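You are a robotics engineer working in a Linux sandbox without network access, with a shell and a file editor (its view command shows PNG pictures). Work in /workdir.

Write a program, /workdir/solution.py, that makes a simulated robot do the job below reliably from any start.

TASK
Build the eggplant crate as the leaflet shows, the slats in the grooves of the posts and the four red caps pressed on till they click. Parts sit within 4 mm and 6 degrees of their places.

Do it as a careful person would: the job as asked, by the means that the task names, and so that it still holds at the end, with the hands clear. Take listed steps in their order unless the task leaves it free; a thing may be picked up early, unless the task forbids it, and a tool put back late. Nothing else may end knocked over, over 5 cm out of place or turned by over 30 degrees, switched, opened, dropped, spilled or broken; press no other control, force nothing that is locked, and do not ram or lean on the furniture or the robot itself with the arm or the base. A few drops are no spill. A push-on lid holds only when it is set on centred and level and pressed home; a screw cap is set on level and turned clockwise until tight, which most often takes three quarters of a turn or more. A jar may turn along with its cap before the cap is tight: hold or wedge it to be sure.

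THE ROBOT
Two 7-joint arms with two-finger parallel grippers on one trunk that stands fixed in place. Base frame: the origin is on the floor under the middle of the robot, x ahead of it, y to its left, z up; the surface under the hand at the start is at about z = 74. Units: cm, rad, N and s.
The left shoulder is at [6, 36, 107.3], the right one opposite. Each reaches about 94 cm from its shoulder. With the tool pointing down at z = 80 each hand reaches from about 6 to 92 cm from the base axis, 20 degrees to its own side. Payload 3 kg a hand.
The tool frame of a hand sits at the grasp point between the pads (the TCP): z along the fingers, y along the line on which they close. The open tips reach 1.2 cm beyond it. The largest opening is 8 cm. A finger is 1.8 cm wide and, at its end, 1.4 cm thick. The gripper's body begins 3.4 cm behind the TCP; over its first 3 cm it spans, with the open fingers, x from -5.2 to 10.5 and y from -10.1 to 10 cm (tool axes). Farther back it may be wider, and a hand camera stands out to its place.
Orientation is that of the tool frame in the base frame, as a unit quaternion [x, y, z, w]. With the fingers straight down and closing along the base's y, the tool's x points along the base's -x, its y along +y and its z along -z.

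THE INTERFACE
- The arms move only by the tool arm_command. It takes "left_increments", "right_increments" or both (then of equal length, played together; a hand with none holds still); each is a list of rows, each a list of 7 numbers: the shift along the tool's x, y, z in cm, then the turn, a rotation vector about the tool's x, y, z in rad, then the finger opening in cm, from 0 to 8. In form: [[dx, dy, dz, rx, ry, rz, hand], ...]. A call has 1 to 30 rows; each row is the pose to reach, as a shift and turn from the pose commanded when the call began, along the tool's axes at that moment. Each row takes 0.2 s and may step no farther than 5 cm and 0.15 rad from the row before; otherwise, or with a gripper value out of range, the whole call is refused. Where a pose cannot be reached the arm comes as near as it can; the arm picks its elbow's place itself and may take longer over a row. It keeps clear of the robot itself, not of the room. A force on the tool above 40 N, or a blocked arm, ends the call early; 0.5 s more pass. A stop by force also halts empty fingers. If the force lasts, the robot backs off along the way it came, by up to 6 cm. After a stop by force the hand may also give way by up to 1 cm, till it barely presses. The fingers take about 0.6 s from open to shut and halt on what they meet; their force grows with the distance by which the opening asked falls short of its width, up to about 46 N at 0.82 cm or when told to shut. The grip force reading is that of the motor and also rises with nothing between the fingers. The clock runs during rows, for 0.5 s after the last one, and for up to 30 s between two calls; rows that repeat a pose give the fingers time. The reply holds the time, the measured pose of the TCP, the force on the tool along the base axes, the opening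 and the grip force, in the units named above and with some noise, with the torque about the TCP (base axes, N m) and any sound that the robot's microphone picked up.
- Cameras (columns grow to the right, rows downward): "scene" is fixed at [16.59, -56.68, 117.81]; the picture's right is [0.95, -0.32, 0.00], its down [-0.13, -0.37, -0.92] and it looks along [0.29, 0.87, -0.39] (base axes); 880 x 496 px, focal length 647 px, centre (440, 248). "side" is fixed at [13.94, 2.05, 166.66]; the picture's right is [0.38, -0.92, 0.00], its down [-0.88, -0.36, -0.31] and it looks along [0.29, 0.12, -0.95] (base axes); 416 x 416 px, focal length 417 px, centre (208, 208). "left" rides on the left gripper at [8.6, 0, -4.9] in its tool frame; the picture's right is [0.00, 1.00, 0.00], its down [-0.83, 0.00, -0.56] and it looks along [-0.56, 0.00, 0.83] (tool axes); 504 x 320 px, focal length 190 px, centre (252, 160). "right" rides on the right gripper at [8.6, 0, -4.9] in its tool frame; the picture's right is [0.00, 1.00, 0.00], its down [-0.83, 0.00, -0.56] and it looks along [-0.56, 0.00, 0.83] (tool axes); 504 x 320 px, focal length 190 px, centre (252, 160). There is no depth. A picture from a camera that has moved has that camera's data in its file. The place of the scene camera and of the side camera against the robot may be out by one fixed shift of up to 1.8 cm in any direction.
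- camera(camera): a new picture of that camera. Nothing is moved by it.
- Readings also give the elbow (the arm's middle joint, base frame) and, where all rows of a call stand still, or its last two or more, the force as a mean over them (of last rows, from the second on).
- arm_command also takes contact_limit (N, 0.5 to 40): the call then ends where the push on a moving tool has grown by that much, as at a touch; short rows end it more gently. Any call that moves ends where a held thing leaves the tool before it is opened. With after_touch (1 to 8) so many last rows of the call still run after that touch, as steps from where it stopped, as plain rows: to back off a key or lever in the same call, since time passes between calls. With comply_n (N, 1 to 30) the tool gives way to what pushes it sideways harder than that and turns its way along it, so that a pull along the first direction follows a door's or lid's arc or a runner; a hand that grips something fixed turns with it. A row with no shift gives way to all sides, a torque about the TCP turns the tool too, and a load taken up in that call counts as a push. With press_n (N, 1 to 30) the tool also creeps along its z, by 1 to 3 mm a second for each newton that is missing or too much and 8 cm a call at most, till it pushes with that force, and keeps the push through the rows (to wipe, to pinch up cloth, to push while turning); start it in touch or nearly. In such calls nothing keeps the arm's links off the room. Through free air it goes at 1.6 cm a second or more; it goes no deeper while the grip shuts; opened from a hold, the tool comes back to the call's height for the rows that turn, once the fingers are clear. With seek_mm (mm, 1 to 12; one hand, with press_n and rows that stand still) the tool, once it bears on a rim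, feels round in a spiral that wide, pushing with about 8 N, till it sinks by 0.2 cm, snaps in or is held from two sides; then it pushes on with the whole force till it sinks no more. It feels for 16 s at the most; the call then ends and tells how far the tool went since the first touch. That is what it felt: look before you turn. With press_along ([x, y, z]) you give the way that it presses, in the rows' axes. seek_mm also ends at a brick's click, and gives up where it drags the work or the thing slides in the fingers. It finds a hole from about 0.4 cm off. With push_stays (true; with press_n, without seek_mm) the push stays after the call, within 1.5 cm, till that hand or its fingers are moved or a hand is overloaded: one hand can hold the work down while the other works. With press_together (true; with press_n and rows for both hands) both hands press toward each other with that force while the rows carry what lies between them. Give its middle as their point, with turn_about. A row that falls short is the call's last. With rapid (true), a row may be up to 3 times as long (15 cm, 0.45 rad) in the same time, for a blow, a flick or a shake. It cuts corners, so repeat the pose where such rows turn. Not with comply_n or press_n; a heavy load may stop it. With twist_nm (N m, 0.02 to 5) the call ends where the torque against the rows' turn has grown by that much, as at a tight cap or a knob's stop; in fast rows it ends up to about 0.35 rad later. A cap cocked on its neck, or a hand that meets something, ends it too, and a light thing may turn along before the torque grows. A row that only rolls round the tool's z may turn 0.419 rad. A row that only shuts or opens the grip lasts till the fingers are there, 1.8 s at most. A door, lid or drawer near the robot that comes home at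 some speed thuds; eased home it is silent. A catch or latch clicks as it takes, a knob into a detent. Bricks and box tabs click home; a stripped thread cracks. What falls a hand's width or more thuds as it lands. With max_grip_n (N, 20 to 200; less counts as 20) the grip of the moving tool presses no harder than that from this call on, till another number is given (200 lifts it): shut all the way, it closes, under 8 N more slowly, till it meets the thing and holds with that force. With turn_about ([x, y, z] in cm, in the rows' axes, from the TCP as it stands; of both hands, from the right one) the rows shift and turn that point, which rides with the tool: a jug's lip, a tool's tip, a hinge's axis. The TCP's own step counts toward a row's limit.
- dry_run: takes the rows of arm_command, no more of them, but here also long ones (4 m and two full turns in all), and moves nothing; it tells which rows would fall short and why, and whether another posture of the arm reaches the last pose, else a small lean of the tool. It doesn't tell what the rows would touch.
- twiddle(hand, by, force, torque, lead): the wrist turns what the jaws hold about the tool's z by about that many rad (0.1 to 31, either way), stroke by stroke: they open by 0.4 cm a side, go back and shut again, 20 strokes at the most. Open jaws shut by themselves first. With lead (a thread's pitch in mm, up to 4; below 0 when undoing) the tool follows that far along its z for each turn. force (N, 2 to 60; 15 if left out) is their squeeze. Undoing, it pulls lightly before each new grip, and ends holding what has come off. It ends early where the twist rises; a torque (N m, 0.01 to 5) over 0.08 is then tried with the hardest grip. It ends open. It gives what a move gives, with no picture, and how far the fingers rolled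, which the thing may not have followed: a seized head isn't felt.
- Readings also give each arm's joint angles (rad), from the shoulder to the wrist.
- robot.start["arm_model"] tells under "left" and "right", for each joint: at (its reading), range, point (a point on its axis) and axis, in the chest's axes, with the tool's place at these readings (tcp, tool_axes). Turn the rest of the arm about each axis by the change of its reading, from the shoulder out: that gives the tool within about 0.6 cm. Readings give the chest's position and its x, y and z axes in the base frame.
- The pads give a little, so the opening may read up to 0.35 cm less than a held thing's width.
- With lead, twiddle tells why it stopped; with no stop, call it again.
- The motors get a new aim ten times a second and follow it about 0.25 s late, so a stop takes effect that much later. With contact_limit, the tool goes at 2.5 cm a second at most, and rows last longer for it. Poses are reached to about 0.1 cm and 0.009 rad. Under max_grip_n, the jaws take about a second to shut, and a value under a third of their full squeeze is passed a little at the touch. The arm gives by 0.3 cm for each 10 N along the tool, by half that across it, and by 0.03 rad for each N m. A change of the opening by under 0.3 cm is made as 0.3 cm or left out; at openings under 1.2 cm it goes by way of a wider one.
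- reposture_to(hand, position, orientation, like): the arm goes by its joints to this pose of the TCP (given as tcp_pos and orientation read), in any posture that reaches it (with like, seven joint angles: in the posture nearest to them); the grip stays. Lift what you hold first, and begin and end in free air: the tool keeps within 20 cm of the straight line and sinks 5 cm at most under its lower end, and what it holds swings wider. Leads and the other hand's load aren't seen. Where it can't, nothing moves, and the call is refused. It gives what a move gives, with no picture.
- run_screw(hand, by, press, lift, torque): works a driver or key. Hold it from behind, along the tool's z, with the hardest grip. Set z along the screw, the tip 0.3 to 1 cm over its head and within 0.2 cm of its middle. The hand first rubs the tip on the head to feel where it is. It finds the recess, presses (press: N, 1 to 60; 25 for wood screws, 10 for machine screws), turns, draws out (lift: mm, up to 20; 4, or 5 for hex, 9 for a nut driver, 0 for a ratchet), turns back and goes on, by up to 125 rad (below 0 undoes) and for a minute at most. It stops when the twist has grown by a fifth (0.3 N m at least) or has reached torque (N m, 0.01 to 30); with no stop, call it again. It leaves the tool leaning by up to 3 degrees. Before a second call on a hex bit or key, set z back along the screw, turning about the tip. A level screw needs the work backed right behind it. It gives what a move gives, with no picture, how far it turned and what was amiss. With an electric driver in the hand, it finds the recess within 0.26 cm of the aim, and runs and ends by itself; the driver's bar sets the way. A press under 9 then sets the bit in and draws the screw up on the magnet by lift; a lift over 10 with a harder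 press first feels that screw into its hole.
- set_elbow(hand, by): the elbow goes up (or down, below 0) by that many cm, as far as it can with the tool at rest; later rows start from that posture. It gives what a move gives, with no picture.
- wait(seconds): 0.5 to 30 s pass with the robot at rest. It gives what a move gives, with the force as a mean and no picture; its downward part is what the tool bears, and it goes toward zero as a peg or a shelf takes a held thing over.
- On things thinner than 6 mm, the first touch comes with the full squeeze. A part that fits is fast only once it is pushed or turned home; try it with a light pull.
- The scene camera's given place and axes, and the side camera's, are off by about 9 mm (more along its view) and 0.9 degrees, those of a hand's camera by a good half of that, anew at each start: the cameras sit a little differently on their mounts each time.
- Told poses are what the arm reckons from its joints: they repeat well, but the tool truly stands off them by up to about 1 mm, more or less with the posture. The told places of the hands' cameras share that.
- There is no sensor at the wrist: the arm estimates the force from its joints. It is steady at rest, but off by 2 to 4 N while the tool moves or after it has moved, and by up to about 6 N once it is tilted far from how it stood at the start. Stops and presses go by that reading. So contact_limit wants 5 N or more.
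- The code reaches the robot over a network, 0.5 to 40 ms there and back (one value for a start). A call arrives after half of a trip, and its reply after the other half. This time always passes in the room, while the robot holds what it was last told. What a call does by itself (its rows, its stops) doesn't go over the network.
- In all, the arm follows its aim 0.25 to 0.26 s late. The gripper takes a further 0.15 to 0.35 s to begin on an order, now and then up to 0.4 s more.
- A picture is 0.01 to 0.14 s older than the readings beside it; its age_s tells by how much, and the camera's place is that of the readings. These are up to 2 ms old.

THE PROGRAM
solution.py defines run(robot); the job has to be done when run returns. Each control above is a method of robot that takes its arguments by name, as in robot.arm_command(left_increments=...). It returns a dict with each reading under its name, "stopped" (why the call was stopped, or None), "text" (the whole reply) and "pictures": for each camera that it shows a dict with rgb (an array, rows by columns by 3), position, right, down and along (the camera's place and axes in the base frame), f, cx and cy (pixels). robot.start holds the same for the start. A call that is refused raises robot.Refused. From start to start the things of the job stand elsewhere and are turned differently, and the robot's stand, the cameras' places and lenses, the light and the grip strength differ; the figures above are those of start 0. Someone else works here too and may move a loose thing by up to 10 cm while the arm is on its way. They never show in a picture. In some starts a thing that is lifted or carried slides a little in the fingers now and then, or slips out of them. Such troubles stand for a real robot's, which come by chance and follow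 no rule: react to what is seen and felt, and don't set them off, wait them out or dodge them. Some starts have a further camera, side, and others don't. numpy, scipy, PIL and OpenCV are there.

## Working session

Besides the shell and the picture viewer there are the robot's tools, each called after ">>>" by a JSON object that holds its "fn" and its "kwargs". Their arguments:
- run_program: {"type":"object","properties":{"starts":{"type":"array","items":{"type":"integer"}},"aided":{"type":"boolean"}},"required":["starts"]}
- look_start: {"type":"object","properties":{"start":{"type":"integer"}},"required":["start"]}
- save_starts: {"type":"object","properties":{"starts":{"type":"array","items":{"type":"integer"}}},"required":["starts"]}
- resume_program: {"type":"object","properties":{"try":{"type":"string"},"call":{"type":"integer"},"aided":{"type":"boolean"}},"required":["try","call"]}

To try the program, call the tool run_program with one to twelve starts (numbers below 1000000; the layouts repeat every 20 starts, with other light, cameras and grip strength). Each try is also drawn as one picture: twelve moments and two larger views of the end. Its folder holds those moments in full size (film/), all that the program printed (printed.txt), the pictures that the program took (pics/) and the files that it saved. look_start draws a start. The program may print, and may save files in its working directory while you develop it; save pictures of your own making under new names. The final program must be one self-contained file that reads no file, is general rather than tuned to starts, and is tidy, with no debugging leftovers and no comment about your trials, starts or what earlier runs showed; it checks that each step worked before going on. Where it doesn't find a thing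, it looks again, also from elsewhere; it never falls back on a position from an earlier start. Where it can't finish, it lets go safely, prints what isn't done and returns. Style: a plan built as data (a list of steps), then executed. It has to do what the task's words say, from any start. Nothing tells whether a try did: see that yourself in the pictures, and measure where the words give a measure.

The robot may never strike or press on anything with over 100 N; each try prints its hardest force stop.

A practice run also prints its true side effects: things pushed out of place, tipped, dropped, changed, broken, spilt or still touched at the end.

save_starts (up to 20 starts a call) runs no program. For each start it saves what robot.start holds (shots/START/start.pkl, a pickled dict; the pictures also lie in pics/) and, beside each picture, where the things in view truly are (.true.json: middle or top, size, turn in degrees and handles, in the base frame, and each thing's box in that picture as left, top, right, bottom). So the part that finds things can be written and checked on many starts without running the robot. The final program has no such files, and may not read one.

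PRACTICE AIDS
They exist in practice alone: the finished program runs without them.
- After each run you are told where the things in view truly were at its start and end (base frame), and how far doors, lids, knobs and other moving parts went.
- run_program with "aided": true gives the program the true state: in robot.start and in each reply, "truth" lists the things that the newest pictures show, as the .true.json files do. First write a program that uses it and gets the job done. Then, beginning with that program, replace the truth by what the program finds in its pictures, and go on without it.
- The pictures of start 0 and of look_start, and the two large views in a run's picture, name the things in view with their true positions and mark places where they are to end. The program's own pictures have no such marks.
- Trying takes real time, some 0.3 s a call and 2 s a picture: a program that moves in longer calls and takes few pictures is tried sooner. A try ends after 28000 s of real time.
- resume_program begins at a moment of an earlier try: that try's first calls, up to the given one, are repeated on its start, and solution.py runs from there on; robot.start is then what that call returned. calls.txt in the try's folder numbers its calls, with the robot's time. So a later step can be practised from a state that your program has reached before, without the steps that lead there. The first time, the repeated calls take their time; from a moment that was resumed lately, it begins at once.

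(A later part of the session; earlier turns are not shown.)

```bash
cd /workdir; cat src/v0.py src/v1.py
```

```text
import numpy as np, cv2
from scipy.spatial import ConvexHull, cKDTree
from scipy.spatial.transform import Rotation as Rot

def rot(axis, degrees):
    return Rot.from_euler(axis, degrees, degrees=True).as_matrix()

def frame(R=np.eye(3), p=(0, 0, 0)):
    T = np.eye(4); T[:3, :3] = R; T[:3, 3] = p
    return T
def upright(x, y, z, yaw):
    return frame(rot('z', yaw), (x, y, z))
def inv(T):
    return frame(T[:3, :3].T, -T[:3, :3].T @ T[:3, 3])
def apply(T, points):
    return np.asarray(points, float) @ T[:3, :3].T + T[:3, 3]
def twist(v):
    return frame(Rot.from_rotvec(v[3:]).as_matrix(), v[:3])
def untwist(T):
    return np.r_[T[:3, 3], Rot.from_matrix(T[:3, :3]).as_rotvec()]
def yaw_of(T):
    return np.degrees(np.arctan2(T[1, 0], T[0, 0]))

def box(x0, x1, y0, y1, z0, z1):
    return np.array([(x, y, z) for x in (x0, x1) for y in (y0, y1) for z in (z0, z1)], float)
def loft(*levels):
    return np.array([(x, y, z) for z, x0, x1, y0, y1 in levels for x in (x0, x1) for y in (y0, y1)], float)

class Shape:
    """A union of convex pieces, with points sampled along its outer edges."""
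    def __init__(self, pieces, spacing=0.25):
        self.pieces = [np.asarray(p, float) for p in pieces]
        planes = []
        for piece in self.pieces:
            eq = ConvexHull(piece).equations
            planes.append(eq[np.unique(eq.round(5) + 0.0, axis=0, return_index=True)[1]])
        self.planes = np.vstack(planes)
        self.first = np.cumsum([0] + [len(p) for p in planes[:-1]])
        self.corners = np.vstack(self.pieces)
        rows = []
        self.edges=[]
        for piece, eq in zip(self.pieces, planes):
            on = abs(piece @ eq[:, :3].T + eq[:, 3]) < 1e-4
            for a in range(len(eq)):
                for b in range(a):
                    ends = piece[on[:, a] & on[:, b]]
                    if len(ends) < 2: continue
                    na, nb = eq[a, :3], eq[b, :3]
                    t = np.cross(na, nb); t /= np.linalg.norm(t)
                    p0, p1 = ends[np.argmin(ends @ t)], ends[np.argmax(ends @ t)]
                    length = np.linalg.norm(p1 - p0)
                    n = int(round(length / spacing))
                    if n < 1: continue
                    pts = p0 + np.outer((np.arange(n) + 0.5) / n, p1 - p0)
                    ua, ub = np.cross(na, t), np.cross(t, nb)
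                    free = ~self.holds(pts + 0.02 * (ua + na)) & ~self.holds(pts + 0.02 * (ub + nb))
                    for p in pts[free]:
                        rows.append(np.r_[p, t, na, nb, length / n, len(self.edges), min(np.linalg.norm(p-p0),np.linalg.norm(p-p1))])
                    self.edges.append((p0,p1))
        rows = np.array(rows)
        self.points, self.tangents, self.na, self.nb = (rows[:, k:k + 3] for k in (0, 3, 6, 9))
        self.step = rows[:, 12]; self.edge = rows[:, 13].astype(int); self.room=rows[:,14]

    def holds(self, points):
        d = points @ self.planes[:, :3].T + self.planes[:, 3]
        return (np.maximum.reduceat(d, self.first, axis=1) < 0).any(1)

    def hides(self, eye, points, margin=0.03):
        """Which of the points this shape covers, seen from eye (all in the shape's frame)."""
        d0 = self.planes[:, :3] @ eye + self.planes[:, 3] + margin
        rate = (points - eye) @ self.planes[:, :3].T
        with np.errstate(divide='ignore', invalid='ignore'):
            t = -d0 / rate
        enter = np.maximum.reduceat(np.where(rate < 0, t, 0), self.first, axis=1)
        leave = np.minimum.reduceat(np.where(rate >= 0, t, 1), self.first, axis=1)
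        return (np.maximum(enter, 0) < np.minimum(leave, 1)).any(1)

class Lens:
    def __init__(self): self.fix = np.eye(4)

class View:
    def __init__(self, pic, lens):
        self.lens = lens
        self.rgb = np.ascontiguousarray(pic['rgb']).astype(np.float32)
        self.f, self.c = pic['f'], np.array([pic['cx'], pic['cy']]) - 0.5
        axes = Rot.from_matrix(np.array([pic['right'], pic['down'], pic['along']], float).T).as_matrix()
        self.told = frame(axes, pic['position'])
        self.slack = np.eye(4)
        self.soft = cv2.GaussianBlur(self.rgb, (0, 0), 0.7)
    @property
    def pose(self): return self.told @ self.lens.fix @ self.slack
    def project(self, points):
        q = apply(inv(self.pose), points)
        return self.c + self.f * q[..., :2] / np.maximum(q[..., 2:], 1e-3)
    def rays(self, px):
        px = np.asarray(px, float)
        return np.concatenate([(px - self.c) / self.f, np.ones(px.shape[:-1] + (1,))], -1) @ self.pose[:3, :3].T
    def on_plane(self, px, z):
        d = self.rays(px); e = self.pose[:3, 3]
        return e + d * ((z - e[2]) / d[..., 2:])

def sample(img, px):
    m = px.reshape(-1, px.shape[-2], 2).astype(np.float32)
    return cv2.remap(img, m, None, cv2.INTER_CUBIC, borderMode=cv2.BORDER_REPLICATE).reshape(px.shape[:-1] + img.shape[2:])

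def visible_edges(view, shape, T, others=(), gap=2.5):
    cam = view.pose
    eye = apply(inv(T), cam[:3, 3])
    to_eye = eye - shape.points
    to_eye /= np.linalg.norm(to_eye, axis=1, keepdims=True)
    fa, fb = (to_eye * shape.na).sum(1), (to_eye * shape.nb).sum(1)
    M = inv(cam) @ T
    q = apply(M, shape.points)
    z = np.maximum(q[:, 2], 1e-3)
    px = view.c + view.f * q[:, :2] / z[:, None]
    h, w = view.rgb.shape[:2]
    idx = np.flatnonzero((np.maximum(fa, fb) > 0) & (q[:, 2] > 1.5) & (px > 3).all(1) & (px < (w - 4, h - 4)).all(1))
    if len(idx): idx = idx[~shape.hides(eye, shape.points[idx], 0.002)]
    for s, To in others:
        if len(idx):
            B = inv(To)
            idx = idx[~s.hides(apply(B, cam[:3, 3]), apply(B @ T, shape.points[idx]), 0.002)]
    q, px = q[idx], px[idx]
    t = shape.tangents[idx] @ M[:3, :3].T
    d = view.f * (t[:, :2] - q[:, :2] / q[:, 2:] * t[:, 2:]) / q[:, 2:]
    scale = np.linalg.norm(d, axis=1) + 1e-9
    d /= scale[:, None]
    n = np.c_[-d[:, 1], d[:, 0]]
    outline = (fa * fb)[idx] < 0
    return idx, px, n, scale, outline

def find_edges(view, px, n, reach, prefer=None):
    s = np.arange(-reach - 1.5, reach + 1.51, 0.5)
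    t = np.c_[n[:, 1], -n[:, 0]]
    line = px[:, None] + s[None, :, None] * n[:, None]
    prof = sum(sample(view.soft, line + k * t[:, None]) for k in (-1, 0, 1)) / 3
    g = np.linalg.norm(prof[:, 2:] - prof[:, :-2], axis=2)
    s = s[1:-1]
    peak = (g[:, 1:-1] >= g[:, :-2]) & (g[:, 1:-1] > g[:, 2:])
    score = np.where(peak, np.minimum(g[:, 1:-1], 25) * np.exp(-0.5 * (s[1:-1] / (0.6 * reach)) ** 2), 0)
    k = score.argmax(1) + 1; r = np.arange(len(k))
    a, b, c = g[r, k - 1], g[r, k], g[r, k + 1]
    off = s[k] + 0.5 * np.clip(0.5 * (a - c) / np.minimum(a - 2 * b + c, -1e-6), -0.5, 0.5)
    return off, np.where(score.max(1) > 0, b, 0)

def overlay(view, things, zoom=3, crop=None):
    im = cv2.resize(view.rgb, None, fx=zoom, fy=zoom, interpolation=cv2.INTER_CUBIC).clip(0, 255).astype(np.uint8)
    for i,(s, T) in enumerate(things):
        idx, px, n, sc, o = visible_edges(view, s, T, things[:i]+things[i+1:])
        for p, oo in zip(px, o):
            u = ((p + 0.5) * zoom - 0.5) * 16
            cv2.circle(im, (int(u[0]), int(u[1])), 12, (255, 0, 255) if oo else (0, 255, 255), -1, cv2.LINE_AA, 4)
    if crop is not None:
        x0,y0,x1,y1=[int(c*zoom) for c in crop]; im=im[max(y0,0):y1,max(x0,0):x1]
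    return im
def save(name, im): cv2.imwrite(name, im[..., ::-1])
from v0 import *
class Thing:
    def __init__(self, shape, T, sigma):
        self.shape, self.T, self.sigma = shape, T, np.array(sigma, float)
        self.prior = T.copy()
STAND=(3,3,0.03,0.001,0.001,0.5)
def measure(view, thing, others, reach):
    idx, px, n, scale, outline = visible_edges(view, thing.shape, thing.T, [(o.shape, o.T) for o in others if o is not thing])
    if len(idx) < 3: return None
    off, strength = find_edges(view, px, n, reach)
    edge = thing.shape.edge[idx]
    w = np.minimum(thing.shape.step[idx] * scale / 3, 1) * np.clip((strength - 3) / 10, 0, 1)
    pairs = cKDTree(px).query_pairs(4.0, output_type='ndarray')
    if len(pairs):
        i, j = pairs.T
        across = abs(((px[i] - px[j]) * n[i]).sum(1))
        near = (edge[i] != edge[j]) & (abs((n[i] * n[j]).sum(1)) > 0.9) & (across > 0.3) & (across < 2.5)
        crowded = np.zeros(len(idx), bool); crowded[i[near]] = True; crowded[j[near]] = True
        w[crowded] *= 0.15
    w[thing.shape.room[idx]*scale<1.5]*=0.3
    return dict(idx=idx, px=px, n=n, off=off, w=w, strength=strength, outline=outline, scale=scale)

def fit(views, things, fixed=(), lens=None, reaches=(6, 4, 3, 2, 2), slack=(0.04, 0.0007), verbose=False):
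    nt = len(things); base = 6 * nt
    size = base + 6 + 6 * len(views)
    for reach in reaches:
        found = [(k, i, m) for k, v in enumerate(views) for i, t in enumerate(things)
                 if (m := measure(v, t, list(things) + list(fixed), reach))]
        for it in range(4):
            H = np.zeros((size, size)); g = np.zeros(size); tot=[]
            for k, i, m in found:
                v, t = views[k], things[i]
                M = inv(v.pose) @ t.T
                p = t.shape.points[m['idx']]; q = apply(M, p); n = m['n']
                r = ((m['px'] - v.c - v.f * q[:, :2] / q[:, 2:]) * n).sum(1) + m['off']
                a = v.f / q[:, 2:] * np.c_[n, -(n * q[:, :2]).sum(1) / q[:, 2]]
                b = a @ M[:3, :3]
                Jc = -np.c_[a, np.cross(q, a)]
                J = np.c_[b, np.cross(p, b), Jc, Jc]
                w = m['w'] / (1 + (r / (0.2 * reach)) ** 2) ** 2 / 1.0 ** 2
                cols = np.r_[6 * i:6 * i + 6, base:base + 6, base + 6 + 6 * k:base + 12 + 6 * k]
                H[np.ix_(cols, cols)] += J.T @ (J * w[:, None]); g[cols] += J.T @ (w * r)
                m['r']=r; tot.append(r[m['w']>0.5])
            sig = [t.sigma for t in things] + [[0.5] * 3 + [0.015] * 3 if lens else [1e-6] * 6] + [[slack[0]] * 3 + [slack[1]] * 3] * len(views)
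            now = [untwist(inv(t.prior) @ t.T) for t in things] + [untwist(lens.fix) if lens else np.zeros(6)] + [untwist(v.slack) for v in views]
            wp = np.concatenate(sig) ** -2.0
            d = np.linalg.solve(H + np.diag(wp), g - wp * np.concatenate(now)).reshape(-1, 6)
            for t, x in zip(things, d): t.T = t.T @ twist(x)
            if lens: lens.fix = lens.fix @ twist(d[nt])
            for v, x in zip(views, d[nt + 1:]): v.slack = v.slack @ twist(x)
        if verbose:
            r=np.concatenate(tot); print(reach,len(r),'med|r| %.3f'%np.median(abs(r)),'inl %.2f'%(abs(r)<0.7).mean())
    return found

def edge_report(views, things, found, key=None, minn=15):
    """per model edge: the 2-D offset that would null its residuals"""
    acc={}
    for k,i,m in found:
        v,t=views[k],things[i];M=inv(v.pose)@t.T
        p=t.shape.points[m['idx']];q=apply(M,p);n=m['n']
        b=(v.f/q[:,2:]*np.c_[n,-(n*q[:,:2]).sum(1)/q[:,2]])@M[:3,:3]
        for e in np.unique(t.shape.edge[m['idx']]):
            s=t.shape.edge[m['idx']]==e
            acc.setdefault((id(t.shape),e),[t.shape,[],[],[]]); A=acc[(id(t.shape),e)]
            A[1].append(b[s]);A[2].append(m['r'][s]);A[3].append(m['w'][s])
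    for (sid,e),(sh,b,r,w) in acc.items():
        b,r,w=np.vstack(b),np.concatenate(r),np.concatenate(w)
        if w.sum()<minn: continue
        x=np.zeros(3)
        for c in (2,1,0.6,0.6,0.6):
            ww=w/(1+((r-b@x)/c)**2)**2
            H=b.T@(b*ww[:,None]);x=np.linalg.solve(H+np.eye(3)*30,b.T@(ww*r))
        sd=np.sqrt(np.diag(np.linalg.inv(H+np.eye(3)*30)))
        p0,p1=sh.edges[e];mid=(p0+p1)/2;ax=np.argmax(abs(p1-p0))
        if key and not key(mid,ax): continue
        print('xyz'[ax],'len %.1f'%np.linalg.norm(p1-p0),' '.join('%s=%.2f%+.3f%s'%('xyz'[a],mid[a],x[a],'?' if sd[a]>0.03 else '') if a!=ax else '(%.1f)'%mid[a] for a in range(3)),'n',int(w.sum()))
```

```bash
cd /workdir; cat t2.py t3.py t4.py t5.py t6.py solution.py mont.py; ls shots/0 shots/0/pics; ls runs/006_start3 runs/006_start3/pics
```

```text
import sys;sys.path.insert(0,'src')
from v1 import *
import pickle,time
def floor_shape(h=1.6,s=0.7,sx=9.5,sy=6.2):
    P=[]
    for a in (-1,1):
        P.append(box(a*8.1,a*10.9,-sy+s,sy-s,0,h))
        P.append(box(a*0.45,a*1.35,-5,5,h,3.2))
        P.append(box(-8.1,8.1,a*3.0,a*7.4,0.0,h))
        for b in (-1,1):
            P+= [box(a*8.1,a*10.9,b*(sy+s),b*7.6,0,h),box(a*8.1,a*(sx-s),b*(sy-s),b*(sy+s),0,h),box(a*(sx+s),a*10.9,b*(sy-s),b*(sy+s),0,h)]
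    P.append(box(-8.1,8.1,-2.2,2.2,0.0,h))
    return Shape(P)
if __name__=='__main__':
    shots,log,start=pickle.load(open('runs/005_start3/shots.pkl','rb'))
    lens=Lens()
    V=[View(s['pictures']['left'],lens) for s in shots]
    F=Thing(floor_shape(),upright(58.2,21.5,74,-87),(3,3,0.5,0.001,0.001,0.5))
    t=time.time()
    vs=V[1:16]
    found=fit(vs,[F],lens=lens,reaches=(8,8,6,4,3,2,2),verbose=True)
    print(time.time()-t,untwist(lens.fix).round(4),F.T[:3,3],yaw_of(F.T))
    for v in vs: print(untwist(v.slack).round(4))
    found=fit(vs,[F],lens=lens,reaches=(3,))
    edge_report(vs,[F],found,key=lambda m,a:m[0]<=0 or abs(m[0])<2)
    pickle.dump(lens.fix,open('fix3.pkl','wb'))
    save('v/a.png',overlay(V[12],[(F.shape,F.T)],3))
import sys;sys.path.insert(0,'src')
from v1 import *
import pickle,time
shots,log,start=pickle.load(open('runs/005_start3/shots.pkl','rb'))
lens=Lens();lens.fix=pickle.load(open('fix3.pkl','rb'))
V=[View(s['pictures']['left'],lens) for s in shots]
def rect(v,T,z,ext,res,ax=(0,1,2)):
    g=np.stack(np.meshgrid(np.arange(ext[0],ext[1],1/res),np.arange(ext[3],ext[2],-1/res)),-1)
    P=np.zeros(g.shape[:2]+(3,));P[...,ax[0]]=g[...,0];P[...,ax[1]]=g[...,1];P[...,ax[2]]=z
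    im=np.ascontiguousarray((sample(v.rgb,v.project(apply(T,P)))*1.3).clip(0,255).astype(np.uint8))
    for x in np.arange(np.ceil(ext[0]),ext[1]):
        for y in np.arange(np.ceil(ext[2]),ext[3]):
            cv2.circle(im,(int((x-ext[0])*res),int((ext[3]-y)*res)),2,(0,255,255),-1)
    return im
if __name__=='__main__':
    T=upright(43.0,24.5,74,11)
    ims=[rect(V[k],T,11.62,(-2,2,-2,2),95) for k in (16,17,18,19,21,22,23,24)]
    save('v/a.png',np.vstack([np.hstack(ims[:4]),np.hstack(ims[4:])]))
from t3 import *
def post_shape(H=9.6,g=0.45,c=0.12,ch=0.3,t=0.65,L=1.55):
    def lip(x0,x1,y0,y1): return loft((0,x0,x1,y0,y1),(H-ch,x0,x1,y0,y1),(H,x0+c,x1-c,y0+c,y1-c))
    return Shape([box(-1.2,0.5,-1.2,0.5,0,H),lip(0.38,1.2,-1.2,-g),lip(-1.2,-g,0.38,1.2),lip(g,1.2,g,1.2),
        loft((0,-t,t,-t,t),(-L+0.3,-t,t,-t,t),(-L,c-t,t-c,c-t,t-c))])
def slat_shape(L,c=0.12,ch=0.3,e=1.6,n=0.5):
    a=L/2;P=[box(-a+e,a-e,-.35,.35,n,4.4-n)]
    for x0,x1 in ((-a,-a+e),(a-e,a)):
        P.append(loft((0,x0+c,x1-c,c-.35,.35-c),(ch,x0,x1,-.35,.35),(4.4-ch,x0,x1,-.35,.35),(4.4,x0+c,x1-c,c-.35,.35-c)))
    return Shape(P)
if __name__=='__main__':
    ps=post_shape()
    P=[Thing(ps,upright(x,y,76.05,a),(1,1,0.3,0.01,0.01,0.2)) for x,y,a in [(42,29.8,-79),(43,24.5,11),(44,19.2,-79),(44.9,13.9,-169)]]
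    bar=Thing(Shape([box(-2,2,-10.5,10.5,0,2.04)]),upright(43.5,21.85,74,11),STAND)
    vs=V[16:25]
    found=fit(vs,P,[bar],reaches=(4,3,2,2),verbose=True)
    for p in P: print(p.T[:3,3].round(2),round(yaw_of(p.T),2),p.T[:3,2].round(4))
    edge_report(vs,P,fit(vs,P,[bar],reaches=(3,)),minn=10)
    a=overlay(V[16],[(p.shape,p.T) for p in P+[bar]],3,(60,30,480,220))
    ss=slat_shape(11.2)
    S=[Thing(ss,upright(x,y,74.8,9),(1,1,0.3,0.01,0.003,0.2)) for x,y in [(49.4,4.4),(50,1.1),(50.5,-2.3),(51.1,-5.7)]]
    D=Thing(Shape([box(-5.7,5.7,-.35,.35,0,8.2)]),upright(51.6,-9,74.8,9),(1,1,0.3,0.01,0.003,0.2))
    rack=Thing(Shape([box(-5.5,5.5,-9,9,0,0.9)]),upright(50.5,-2.3,74,9),STAND)
    vs=V[25:33]
    found=fit(vs,S+[D],[rack],reaches=(4,3,2,2),verbose=True)
    for p in S+[D]: print(p.T[:3,3].round(2),round(yaw_of(p.T),2),p.T[:3,2].round(4))
    edge_report(vs,S+[D],fit(vs,S+[D],[rack],reaches=(3,)),minn=10)
    b=overlay(V[29],[(p.shape,p.T) for p in S+[D,rack]],3,(60,30,480,260))
    save('v/a.png',np.vstack([a,b]))
from t3 import *
from PIL import Image
ims=[]
for k in (0,1,4,35):
    im=cv2.resize(V[k].rgb,None,fx=1.8,fy=1.8,interpolation=cv2.INTER_CUBIC).clip(0,255).astype(np.uint8)
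    for x in range(0,504,50):
        for y in range(0,320,50):
            cv2.circle(im,(int((x+.5)*1.8),int((y+.5)*1.8)),2,(255,255,0),-1)
    ims.append(im)
save('v/a.png',np.vstack([np.hstack(ims[:2]),np.hstack(ims[2:])]))
from t3 import *
def P(k,x,y,ox=0,oy=0): return np.array([(x-ox)/1.8-.5,(y-oy)/1.8-.5])
def tri(obs):
    A=np.zeros((3,3));b=np.zeros(3)
    for v,px in obs:
        d=v.rays(px);d/=np.linalg.norm(d);M=np.eye(3)-np.outer(d,d);A+=M;b+=M@v.pose[:3,3]
    return np.linalg.solve(A,b)
print('wall foot',V[0].on_plane(P(0,582,30),0),V[35].on_plane(P(0,1760,718,907,576),0))
print('table corner',V[0].on_plane(P(0,795,69),74),V[35].on_plane(P(0,1678,942,907,576),74),V[35].on_plane(P(0,910,1053,907,576),74))
print('back', V[1].on_plane(P(0,1460,497,907,0),74))
print('leaflet BL',tri([(V[0],P(0,512,388)),(V[1],P(0,1429,359,907)),(V[4],P(0,361,950,0,576))]),'BR',tri([(V[0],P(0,213,411)),(V[1],P(0,1062,381,907))]))
print('edge pt',tri([(V[0],P(0,526,460)),(V[1],P(0,1436,410,907))]))
print('post rack plate',[V[0].on_plane(P(0,*p),74.4).round(2) for p in [(362,152),(545,113)]],V[4].on_plane(P(0,772,616,0,576),74.4))
T=upright(43.47,21.78,74,10.65)
print([apply(inv(T),V[0].on_plane(P(0,*p),74.4)).round(2) for p in [(362,152),(545,113)]],apply(inv(T),V[4].on_plane(P(0,606,686,0,576),76.05)),apply(inv(T),V[4].on_plane(P(0,687,650,0,576),76.05)),apply(inv(T),V[4].on_plane(P(0,596,688,0,576),74)))
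T=upright(50.53,-2.38,74,9.3)
ims=[rect(V[k],T,z,(-7,7,-10,10),30) for k,z in ((31,2.0),(30,2.0),(27,0.75),(28,2.0))]
T=upright(51.4,46.05,74,23)
im2=[rect(V[k],T,z,(-10,10,-8,8),28) for k,z in ((34,2.0),(35,2.0),(36,0.75))]
save('v/a.png',np.vstack([np.hstack(ims),np.hstack(im2)]))
import numpy as np, time, pickle
from scipy.spatial.transform import Rotation as Rot
DOWN=np.array([[-1.,0,0],[0,1,0],[0,0,-1]])
def rot(a,d): return Rot.from_euler(a,d,degrees=True).as_matrix()
def ori(yaw=0,pitch=0,roll=0):
    return rot('z',yaw)@DOWN@rot('y',pitch)@rot('x',roll)
class Arm:
    def __init__(s,robot,side):
        s.r=robot;s.side=side;s.last=robot.start
        s.p=np.array(s.last[side+'_tcp_pos'],float);s.R=Rot.from_quat(s.last[side+'_orientation']).as_matrix();s.g=8.
    def sync(s):
        s.p=np.array(s.last[s.side+'_tcp_pos'],float);s.R=Rot.from_quat(s.last[s.side+'_orientation']).as_matrix()
    def go(s,p=None,R=None,g=None,step=4.,hold=2,**kw):
        p=s.p if p is None else np.array(p,float);R=s.R if R is None else R;g=s.g if g is None else g
        d=s.R.T@(p-s.p);rv=Rot.from_matrix(s.R.T@R).as_rotvec()
        n=int(max(1,np.ceil(np.linalg.norm(d)/step),np.ceil(np.linalg.norm(rv)/0.14)))
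        rows=[[*(d*k/n),*(rv*k/n),g] for k in range(1,n+1)]
        rows+= [rows[-1]]*hold
        t=time.time()
        s.last=l=s.r.arm_command(**{s.side+'_increments':[[float(v) for v in r] for r in rows]},**kw)
        s.p=p;s.R=R;s.g=g
        e=np.array(s.last[s.side+'_tcp_pos'])-p
        er=Rot.from_matrix(R.T@Rot.from_quat(s.last[s.side+'_orientation']).as_matrix()).as_rotvec()
        if VERB: print(s.side[0],p.round(2),'err',e.round(2),er.round(3),l['stopped'],'F',l.get(s.side+'_mean force',l[s.side+'_ft_force']),'g',l[s.side+'_grip_width'],l[s.side+'_gripper_force'],'t',l['clock'],{k:v for k,v in l.items() if not k.startswith(('left','right','chest')) and k not in('text','truth','pictures','stopped','clock')})
        if VERB: print("      q",l[s.side+'_joint angles'],'elbow',l[s.side+'_elbow'])
        log.append((s.side,p,R,{k:v for k,v in l.items() if k!='pictures'}))
        if l['stopped'] or kw.get('press_n') or kw.get('comply_n'): s.sync()
        if l['stopped'] and 'blocked' in l['stopped']: raise RuntimeError(l['stopped'])
        if abs(l[s.side+'_elbow'][1])>46:
            s.last=l=s.r.set_elbow(hand=s.side,by=20); print('   set_elbow ->',l[s.side+'_elbow'],l[s.side+'_joint angles'],l['clock'],l['text'].split('\n')[-3:])
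        return s.last
shots=[];log=[];VERB=False
def cam(robot,c='left',tag=''):
    r=robot.camera(camera=c);r['tag']=tag;r['state']=log[-1][3];shots.append(r);return r

CAM=np.array([8.6,0,-4.9]);AX=np.array([-0.5625,0,0.8268])
def view(A,robot,tgt,dist,yaw,pitch=0,roll=0,tag='',zmin=87.5):
    R=ori(yaw,pitch,roll);p=np.array(tgt,float)-R@(AX*dist)-R@CAM
    p[2]=max(p[2],zmin)
    A.go(p,R);return cam(robot,A.side,tag)
def run(robot):
  try:
    L=Arm(robot,'left');Rr=Arm(robot,'right')
    Rr.go([42,-40,108],ori(0))
    L.go([55,18,110],ori(0,20));r=cam(robot,tag='survey')
    F=[t for t in r['truth'] if t['name']=='crate floor'][0]['centre']
    for dx,dy,yaw,pitch,d in [(-6,0,0,0,36),(-4,-20,-20,20,30),(0,0,-90,15,28),(-8,0,-150,20,28),(-4,0,60,10,28),(-4,16,0,20,30)]:
        view(L,robot,np.array(F)+[dx,dy,0],d,yaw,pitch,0,'floor',96)
    L.go([48,18,105],ori(0,-20));cam(robot,tag='leaflet')
    if abs(F[0]-58.2)<0.1:
        L.go([45,16,104],ori(-90,0))
        L.go([45,14,102],ori(-90,-40))
        for p,yaw in (([45,-8,95],0),([42,-8,95],0),([48,-8,95],0),([45,-8,95],90),([45,-8,95],-90),([45,-8,99],-90)):
            Rr.go(p,ori(yaw)); cam(robot,tag='hand');cam(robot,'right',tag='own')
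  finally:
    pickle.dump((shots,log,robot.start),open('shots.pkl','wb'))
import sys,glob
from PIL import Image, ImageDraw
def mont(files,out,cols=3,scale=1.0):
    ims=[Image.open(f).convert('RGB') for f in files]
    ims=[i.resize((int(i.width*scale),int(i.height*scale)),Image.LANCZOS) for i in ims]
    w=max(i.width for i in ims);h=max(i.height for i in ims)
    W=Image.new('RGB',(w*cols,h*((len(ims)+cols-1)//cols)))
    for k,(i,f) in enumerate(zip(ims,files)):
        ImageDraw.Draw(i).text((3,3),f.split('/')[-1],fill='yellow')
        W.paste(i,((k%cols)*w,(k//cols)*h))
    W.save(out)
if __name__=='__main__':
    mont(sys.argv[4:],sys.argv[1],int(sys.argv[2]),float(sys.argv[3]))
shots/0:
pics
start.pkl

shots/0/pics:
000_left.json
000_left.png
000_left.true.json
000_right.json
000_right.png
000_right.true.json
000_scene.json
000_scene.png
000_scene.true.json
000_side.json
000_side.png
000_side.true.json
runs/006_start3:
calls.txt
film
film.png
pics
printed.txt
shots.pkl
solution.py

runs/006_start3/pics:
000_left.json
000_left.png
000_right.json
000_right.png
000_scene.json
000_scene.png
000_side.json
000_side.png
003_left.json
003_left.png
006_left.json
006_left.png
008_left.json
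008_left.png
010_left.json
010_left.png
013_left.json
013_left.png
```

View /workdir/start0/pics/000_scene.png

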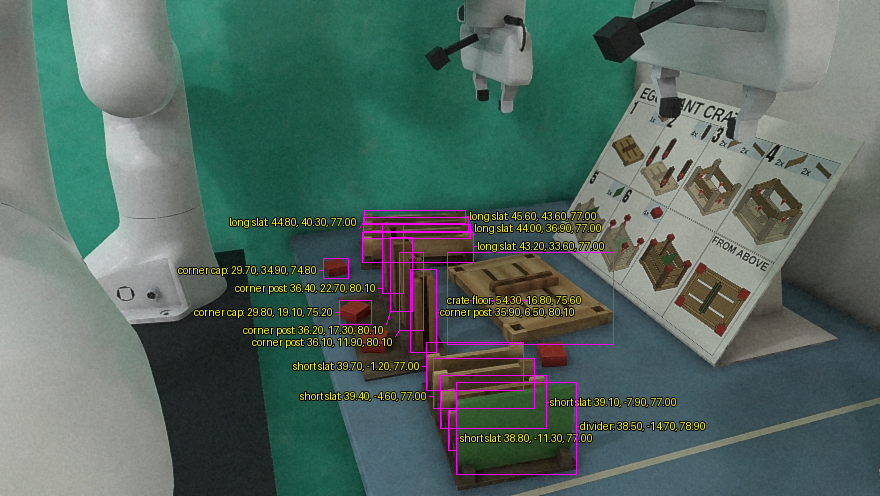

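```bash
cd /workdir; python mont.py v/a.png 3 1.2 runs/006_start2{0,1,2,4,7,8}/pics/003_left.png; ls runs/003_start0/pics | head -60; ls pics start0 start0/pics
```

```text
000_left.json
000_left.png
000_right.json
000_right.png
000_scene.json
000_scene.png
000_side.json
000_side.png
003_left.json
003_left.png
006_left.json
006_left.png
008_left.json
008_left.png
010_left.json
010_left.png
014_left.json
014_left.png
016_left.json
016_left.png
018_left.json
018_left.png
021_left.json
021_left.png
023_left.json
023_left.png
027_left.json
027_left.png
029_left.json
029_left.png
pics:

start0:
pics

start0/pics:
000_left.json
000_left.png
000_right.json
000_right.png
000_scene.json
000_scene.png
000_side.json
000_side.pngTraceback (most recent call last):
  File "/workdir/mont.py", line 13, in <module>
    mont(sys.argv[4:],sys.argv[1],int(sys.argv[2]),float(sys.argv[3]))
    ~~~~^^^^^^^^^^^^^^^^^^^^^^^^^^^^^^^^^^^^^^^^^^^^^^^^^^^^^^^^^^^^^^
  File "/workdir/mont.py", line 4, in mont
    ims=[Image.open(f).convert('RGB') for f in files]
         ~~~~~~~~~~^^^
    fp = builtins.open(filename, "rb")
FileNotFoundError: [Errno 2] No such file or directory: 'runs/006_start22/pics/003_left.png'
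```

View /workdir/v/a.png

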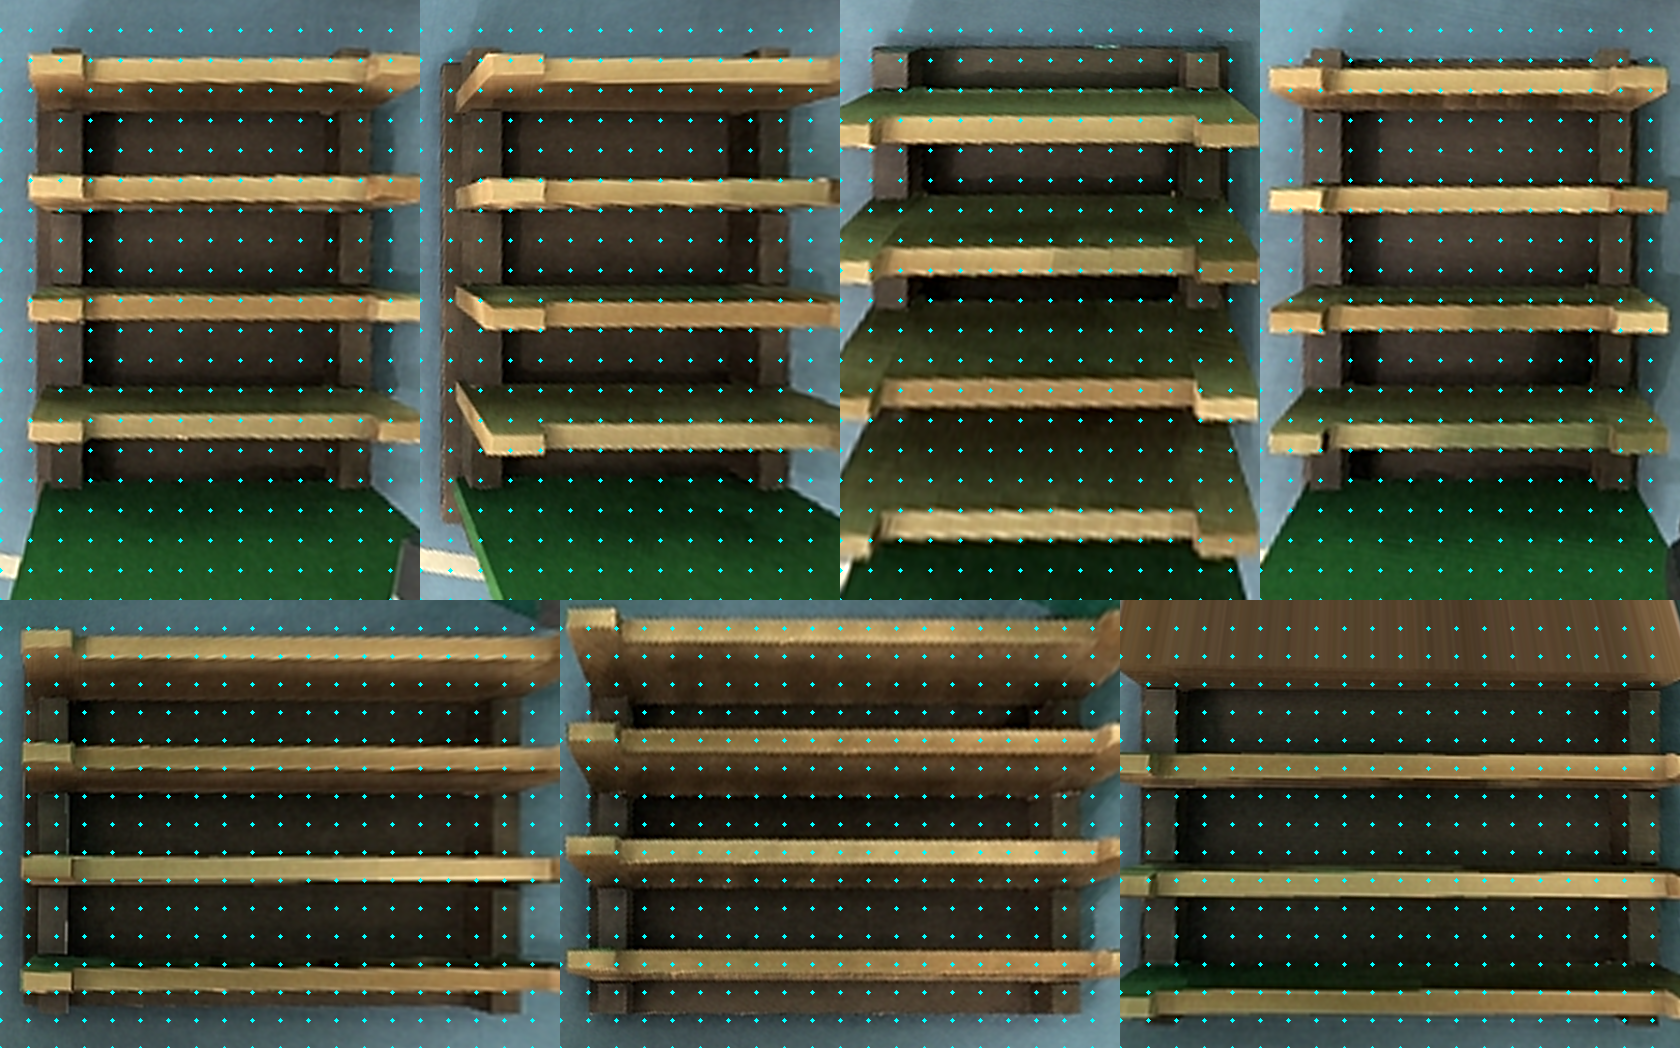

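```bash
cd /workdir; python - <<'E'
import pickle,numpy as np
s=pickle.load(open('shots/0/start.pkl','rb'))
print(s.keys())
m=s['arm_model']
print(m.keys() if isinstance(m,dict) else type(m))
for k in m:
    print(k,m[k])
print(s['text'][:3000])
E
```

```text
dict_keys(['stopped', 'text', 'clock', 'left_tcp_pos', 'left_orientation', 'left_ft_force', 'left_wrist_torque', 'left_grip_width', 'left_gripper_force', 'left_joint angles', 'left_elbow', 'right_tcp_pos', 'right_orientation', 'right_ft_force', 'right_wrist_torque', 'right_grip_width', 'right_gripper_force', 'right_joint angles', 'right_elbow', 'chest position', 'chest axes', 'pictures', 'arm_model'])
dict_keys(['left', 'right'])
left {'at': [0.00349, -0.01641, -0.00611, 2.29738, -0.00017, 0.8608, -0.00052], 'range': [[-2.86234, 2.86234], [-1.72788, 1.72788], [-2.86234, 2.86234], [0.10472, 3.03687], [-2.86234, 2.86234], [-0.57596, 3.12414], [-3.64774, 2.07694]], 'point': [[6.0, 36.0, 0.0], [6.0, 36.0, 0.0], [5.48, 36.0, 31.6], [13.73, 36.02, 31.73], [48.22, 36.11, 12.95], [48.22, 36.11, 12.95], [57.02, 36.13, 2.25]], 'axis': [[0.0, 0.0, -1.0], [0.0036, 1.0, 0.0], [0.0165, -0.0001, -0.9999], [-0.0025, 1.0, -0.0001], [-0.7583, -0.0018, 0.6519], [-0.0024, 1.0, 0.0001], [0.0002, -0.0001, 1.0]], 'slides': [False, False, False, False, False, False, False], 'tcp': [57.02, 36.13, -7.75], 'tool_axes': [[-1.0, -0.0019, 0.0002], [-0.0019, 1.0, 0.0001], [-0.0002, 0.0001, -1.0]]}
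right {'at': [0.36093, 0.01693, 0.07121, 2.0546, -0.00209, 1.06936, 0.43406], 'range': [[-2.86234, 2.86234], [-1.72788, 1.72788], [-2.86234, 2.86234], [0.10472, 3.03687], [-2.86234, 2.86234], [-0.57596, 3.12414], [-3.64774, 2.07694]], 'point': [[6.0, -36.0, 0.0], [6.0, -36.0, 0.0], [6.5, -35.81, 31.6], [13.99, -32.36, 31.46], [48.17, -16.58, 20.25], [48.17, -16.58, 20.25], [56.17, -12.89, 9.56]], 'axis': [[0.0, 0.0, 1.0], [-0.3532, 0.9356, 0.0], [0.0159, 0.006, 0.9999], [-0.4188, 0.9081, 0.0012], [0.7963, 0.3679, -0.4802], [-0.4197, 0.9077, -0.0006], [0.0007, -0.0003, -1.0]], 'slides': [False, False, False, False, False, False, False], 'tcp': [56.18, -12.89, -0.44], 'tool_axes': [[-1.0, 0.001, -0.0007], [0.001, 1.0, -0.0003], [0.0007, -0.0003, -1.0]]}
clock: 0.0
left_tcp_pos: [57.0, 36.17, 99.56]
left_orientation: [-0.001, 1.0, 0.0, 0.0]
left_ft_force: [0.0, 0.0, 0.0]
left_wrist_torque: [0.0, 0.0, 0.0]
left_grip_width: 8.0
left_gripper_force: 0.2
left_joint angles: [0.003, -0.016, -0.005, 2.297, 0.0, 0.86, 0.0]
left_elbow: [13.71, 35.99, 138.99]
right_tcp_pos: [56.19, -12.86, 106.85]
right_orientation: [0.0, 1.0, 0.0, 0.0]
right_ft_force: [0.0, 0.0, 0.0]
right_wrist_torque: [0.0, 0.0, 0.0]
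right_grip_width: 8.0
right_gripper_force: 0.1
right_joint angles: [0.361, 0.017, 0.072, 2.054, -0.002, 1.07, 0.435]
right_elbow: [14.0, -32.39, 138.81]
chest position: [0.01, 0.0, 107.31]
chest axes: [[1.0, 0.0004, 0.0], [-0.0004, 1.0, 0.0], [0.0, 0.0, 1.0]]
```

```bash
cd /workdir; python - <<'E'
import json,glob
names={}
for f in sorted(glob.glob('shots/*/pics/*.true.json')):
    d=json.load(open(f))
    L=d if isinstance(d,list) else d.get('things',d)
    for t in L: names[t['name']]=t
for k,v in names.items(): print(v)
E
python mont.py v/a.png 3 1.2 $(for s in 20 21 22 24 27 28; do ls runs/006_start$s/pics/00[2-9]_left.png | head -1; done)
```

```text
{'name': 'crate floor', 'centre': [69.6, 24.8, 75.6], 'size': [21.8, 15.2, 3.2], 'yaw': -97.0, 'tilt': 0, 'foot_top_z': [74.0, 77.2], 'box': [174, 114, 288, 212]}
{'name': 'corner post', 'centre': [52.3, 17.3, 80.1], 'size': [2.4, 2.4, 11.2], 'yaw': -180.0, 'tilt': 0, 'foot_top_z': [74.5, 85.6], 'box': [234, 229, 251, 250]}
{'name': 'long slat', 'centre': [61.2, 45.4, 77.0], 'size': [17.8, 0.7, 4.4], 'yaw': 7.0, 'tilt': 0, 'foot_top_z': [74.8, 79.2], 'box': [121, 126, 144, 206]}
{'name': 'short slat', 'centre': [56.7, -0.5, 77.0], 'size': [11.2, 0.7, 4.4], 'yaw': 0.0, 'tilt': 0, 'foot_top_z': [74.8, 79.2], 'box': [315, 225, 335, 274]}
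{'name': 'divider', 'centre': [56.7, -3.9, 78.9], 'size': [11.4, 0.7, 8.2], 'yaw': 0.0, 'tilt': 0, 'foot_top_z': [74.8, 83.0], 'box': [330, 228, 355, 279]}
{'name': 'corner cap', 'centre': [45.1, 32.4, 75.2], 'size': [3.1, 3.1, 1.6], 'yaw': 38.0, 'tilt': 0, 'foot_top_z': [74.4, 76.0], 'box': [156, 244, 174, 262]}
```

View /workdir/v/a.png

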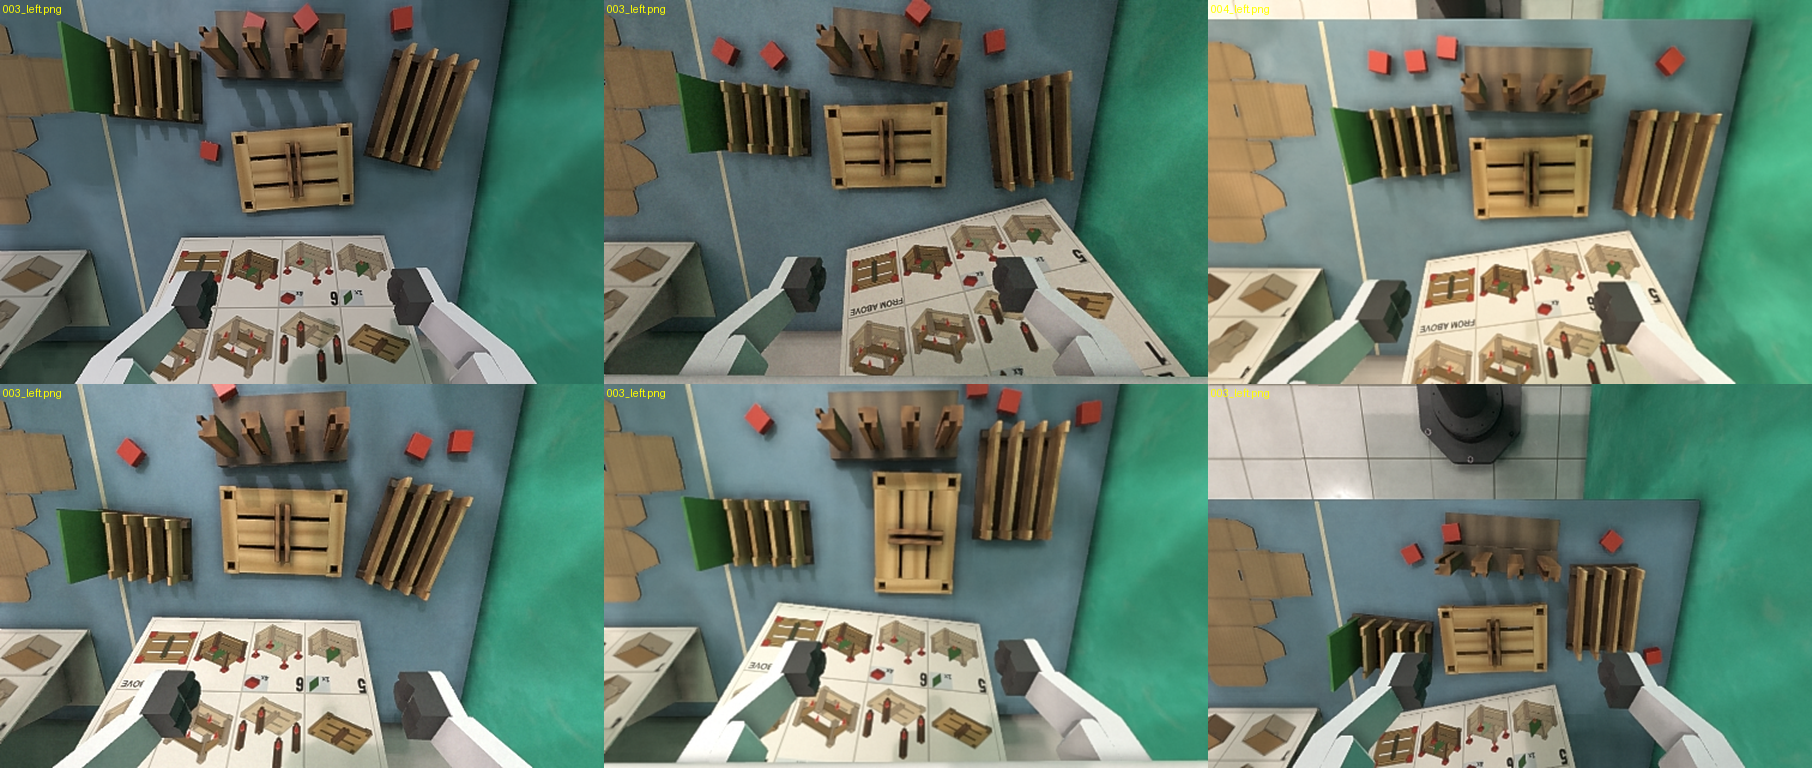

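```bash
cd /workdir; cat > src/ex_arm.py <<'E'
import numpy as np, time, pickle
from scipy.spatial.transform import Rotation as Rot
DOWN=np.diag([-1.,1,-1])
def rot(a,d): return Rot.from_euler(a,d,degrees=True).as_matrix()
def frame(R=np.eye(3), p=(0, 0, 0)):
    T = np.eye(4); T[:3, :3] = R; T[:3, 3] = p
    return T
def inv(T): return frame(T[:3, :3].T, -T[:3, :3].T @ T[:3, 3])
def tool(p,yaw=0,pitch=0,roll=0): return frame(rot('z',yaw)@rot('y',pitch)@rot('x',roll)@DOWN,p)
shots=[];log=[];VERB=False
class Arm:
    def __init__(s,robot,side):
        s.r=robot;s.side=side;s.last=robot.start;s.sign=1 if side=='left' else -1;s.g=8.;s.sync()
    def sync(s):
        s.T=frame(Rot.from_quat(s.last[s.side+'_orientation']).as_matrix(),s.last[s.side+'_tcp_pos'])
    def coords(s,T):
        a=Rot.from_matrix(T[:3,:3]@DOWN).as_euler('ZYX',degrees=True)
        mid=np.degrees(np.arctan2(T[1,3]-36*s.sign,T[0,3]-6))-45*s.sign
        a[0]=mid+(a[0]-mid+180)%360-180
        return np.r_[T[:3,3],a]
    def go(s,T=None,g=None,step=4.,hold=2,**kw):
        T=s.T if T is None else T;g=s.g if g is None else g
        a,b=s.coords(s.T),s.coords(T)
        n=int(max(1,np.ceil(np.linalg.norm((b-a)[:3])/step),np.ceil(abs(b-a)[3:].sum()/8)))
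        P=[tool(c[:3],*c[3:]) for c in np.linspace(a,b,n+1)[1:]]
        while P:
            part,P=P[:20],P[20:]
            D=[inv(s.T)@p for p in part]
            rows=[[*d[:3,3],*Rot.from_matrix(d[:3,:3]).as_rotvec(),g] for d in D]
            if not P: rows+=[rows[-1]]*hold
            s.last=l=s.r.arm_command(**{s.side+'_increments':[[float(v) for v in r] for r in rows]},**kw)
            s.T=part[-1];s.g=g
            log.append((s.side,s.T,{k:v for k,v in l.items() if k!='pictures'}))
            e=np.array(l[s.side+'_tcp_pos'])-s.T[:3,3]
            if VERB or l['stopped'] or abs(e).max()>0.3: print(s.side[0],b.round(1),'err',e.round(2),l['stopped'],'F',l.get(s.side+'_mean force',l[s.side+'_ft_force']),'g',l[s.side+'_grip_width'],'t',l['clock'],'elbow',l[s.side+'_elbow'])
            if l['stopped'] or kw.get('press_n') or kw.get('comply_n'): s.sync()
            if l['stopped'] and not kw: raise RuntimeError(l['stopped'])
            if l['stopped']: break
        return s.last
def cam(robot,c='left',tag=''):
    r=robot.camera(camera=c);r['tag']=tag;r['state']=log[-1][2];shots.append(r);return r
CAM=np.array([8.6,0,-4.9]);AX=np.array([-0.5625,0,0.8268])
def view(A,tgt,dist,yaw,pitch=0,roll=0,tag='',zmin=87.5):
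    T=tool((0,0,0),yaw,pitch,roll);p=np.array(tgt,float)-T[:3,:3]@(AX*dist+CAM)
    p[2]=max(p[2],zmin);T[:3,3]=p
    A.go(T);return cam(A.r,A.side,tag)
E
cat src/ex_arm.py > solution.py; cat >> solution.py <<'E'
def run(robot):
  try:
    L=Arm(robot,'left');R=Arm(robot,'right')
    R.go(tool([42,-40,108]))
    L.go(tool([50,18,110],0,20));r=cam(robot,tag='survey')
    caps=[t for t in r['truth'] if t['name']=='corner cap'];print([(c['centre'],c['yaw']) for c in caps])
    for p,y,pi in [([48,18,105],0,-20),([50,0,105],30,-20),([50,35,105],-30,-20),([55,12,112],0,0)]:
        L.go(tool(p,y,pi));cam(robot,tag='leaflet')
    L.go(tool([45,16,104],-90,0))
    L.go(tool([43,14,104],-90,-40))
    for p,yaw in (([45,-9,97],0),([39,-9,97],0),([45,-9,104],0),([45,-9,104],180),([45,-9,97],180),([45,-9,97],90),([45,-9,104],90),([45,-9,104],-90),([45,-9,97],-90)):
        R.go(tool(p,yaw)); cam(robot,tag='hand');cam(robot,'scene',tag='scene')
    R.go(tool([45,-9,104],-90,-50));cam(robot,tag='hand')
    R.go(tool([45,-9,104],90,50));cam(robot,tag='hand')
    R.go(tool([45,-9,104],0),g=2.4);cam(robot,tag='hand');R.go(tool([45,-9,104],90));cam(robot,tag='hand')
    R.go(tool([42,-40,108]))
    L.go(tool([45,16,104],-90,0));print(L.last['left_elbow'],L.last['left_joint angles'])
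  finally:
    pickle.dump((shots,log,robot.start),open('shots.pkl','wb'))
E
python - <<'E'
import pickle,numpy as np
from scipy.spatial.transform import Rotation as Rot
for k in range(0,20,3):
    s=pickle.load(open(f'shots/{k}/start.pkl','rb'))
    for side in ('left',):
        p=s['pictures'][side];R=Rot.from_quat(s[side+'_orientation']).as_matrix()
        print(k,(R.T@(np.array(p['position'])-s[side+'_tcp_pos'])).round(2),(R.T@p['along']).round(4),p['f'],p['rgb'].shape,s['arm_model'][side]['point'][0],s['chest position'],s['left_tcp_pos'],s['right_tcp_pos'])
print({k:v for k,v in p.items() if k!='rgb'})
E
```

```text
0 [ 8.62  0.04 -4.91] [-5.627e-01 -6.000e-04  8.266e-01] 189.6 (320, 504, 3) [6.0, 36.0, 0.0] [0.01, 0.0, 107.31] [57.0, 36.17, 99.56] [56.19, -12.86, 106.85]
3 [ 8.56 -0.02 -4.89] [-0.5619 -0.0025  0.8271] 189.6 (320, 504, 3) [6.0, 36.0, 0.0] [-0.01, -0.0, 107.29] [56.35, 32.1, 105.41] [47.94, -7.38, 101.06]
6 [ 8.59  0.02 -4.89] [-5.618e-01  3.000e-04  8.273e-01] 189.6 (320, 504, 3) [6.0, 36.0, 0.0] [0.01, 0.01, 107.3] [49.13, 23.42, 105.67] [52.71, -20.64, 105.52]
9 [ 8.68 -0.02 -4.9 ] [-5.625e-01 -2.000e-04  8.268e-01] 189.6 (320, 504, 3) [6.0, 36.0, 0.0] [0.02, -0.0, 107.31] [38.54, 39.22, 104.87] [57.51, 0.0, 99.35]
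12 [ 8.59  0.03 -4.9 ] [-0.5613  0.0009  0.8276] 189.6 (320, 504, 3) [6.0, 36.0, 0.0] [0.0, -0.0, 107.29] [51.89, 32.22, 104.76] [53.61, -16.01, 107.6]
15 [ 8.62 -0.06 -4.91] [-0.5617  0.001   0.8274] 189.6 (320, 504, 3) [6.0, 36.0, 0.0] [0.0, 0.0, 107.31] [45.05, 38.48, 108.83] [40.75, -4.81, 105.76]
18 [ 8.62 -0.04 -4.89] [-0.5626 -0.0018  0.8267] 189.6 (320, 504, 3) [6.0, 36.0, 0.0] [0.0, -0.01, 107.29] [51.76, 40.37, 99.88] [40.52, -6.45, 108.84]
{'position': array([ 43.14,  40.31, 104.77]), 'right': array([-0.0011,  1.    , -0.0015]), 'down': array([0.8267, 0.0018, 0.5626]), 'along': array([ 5.626e-01, -7.000e-04, -8.267e-01]), 'f': 189.6, 'cx': 252.0, 'cy': 160.0, 'age_s': 0.041}
```

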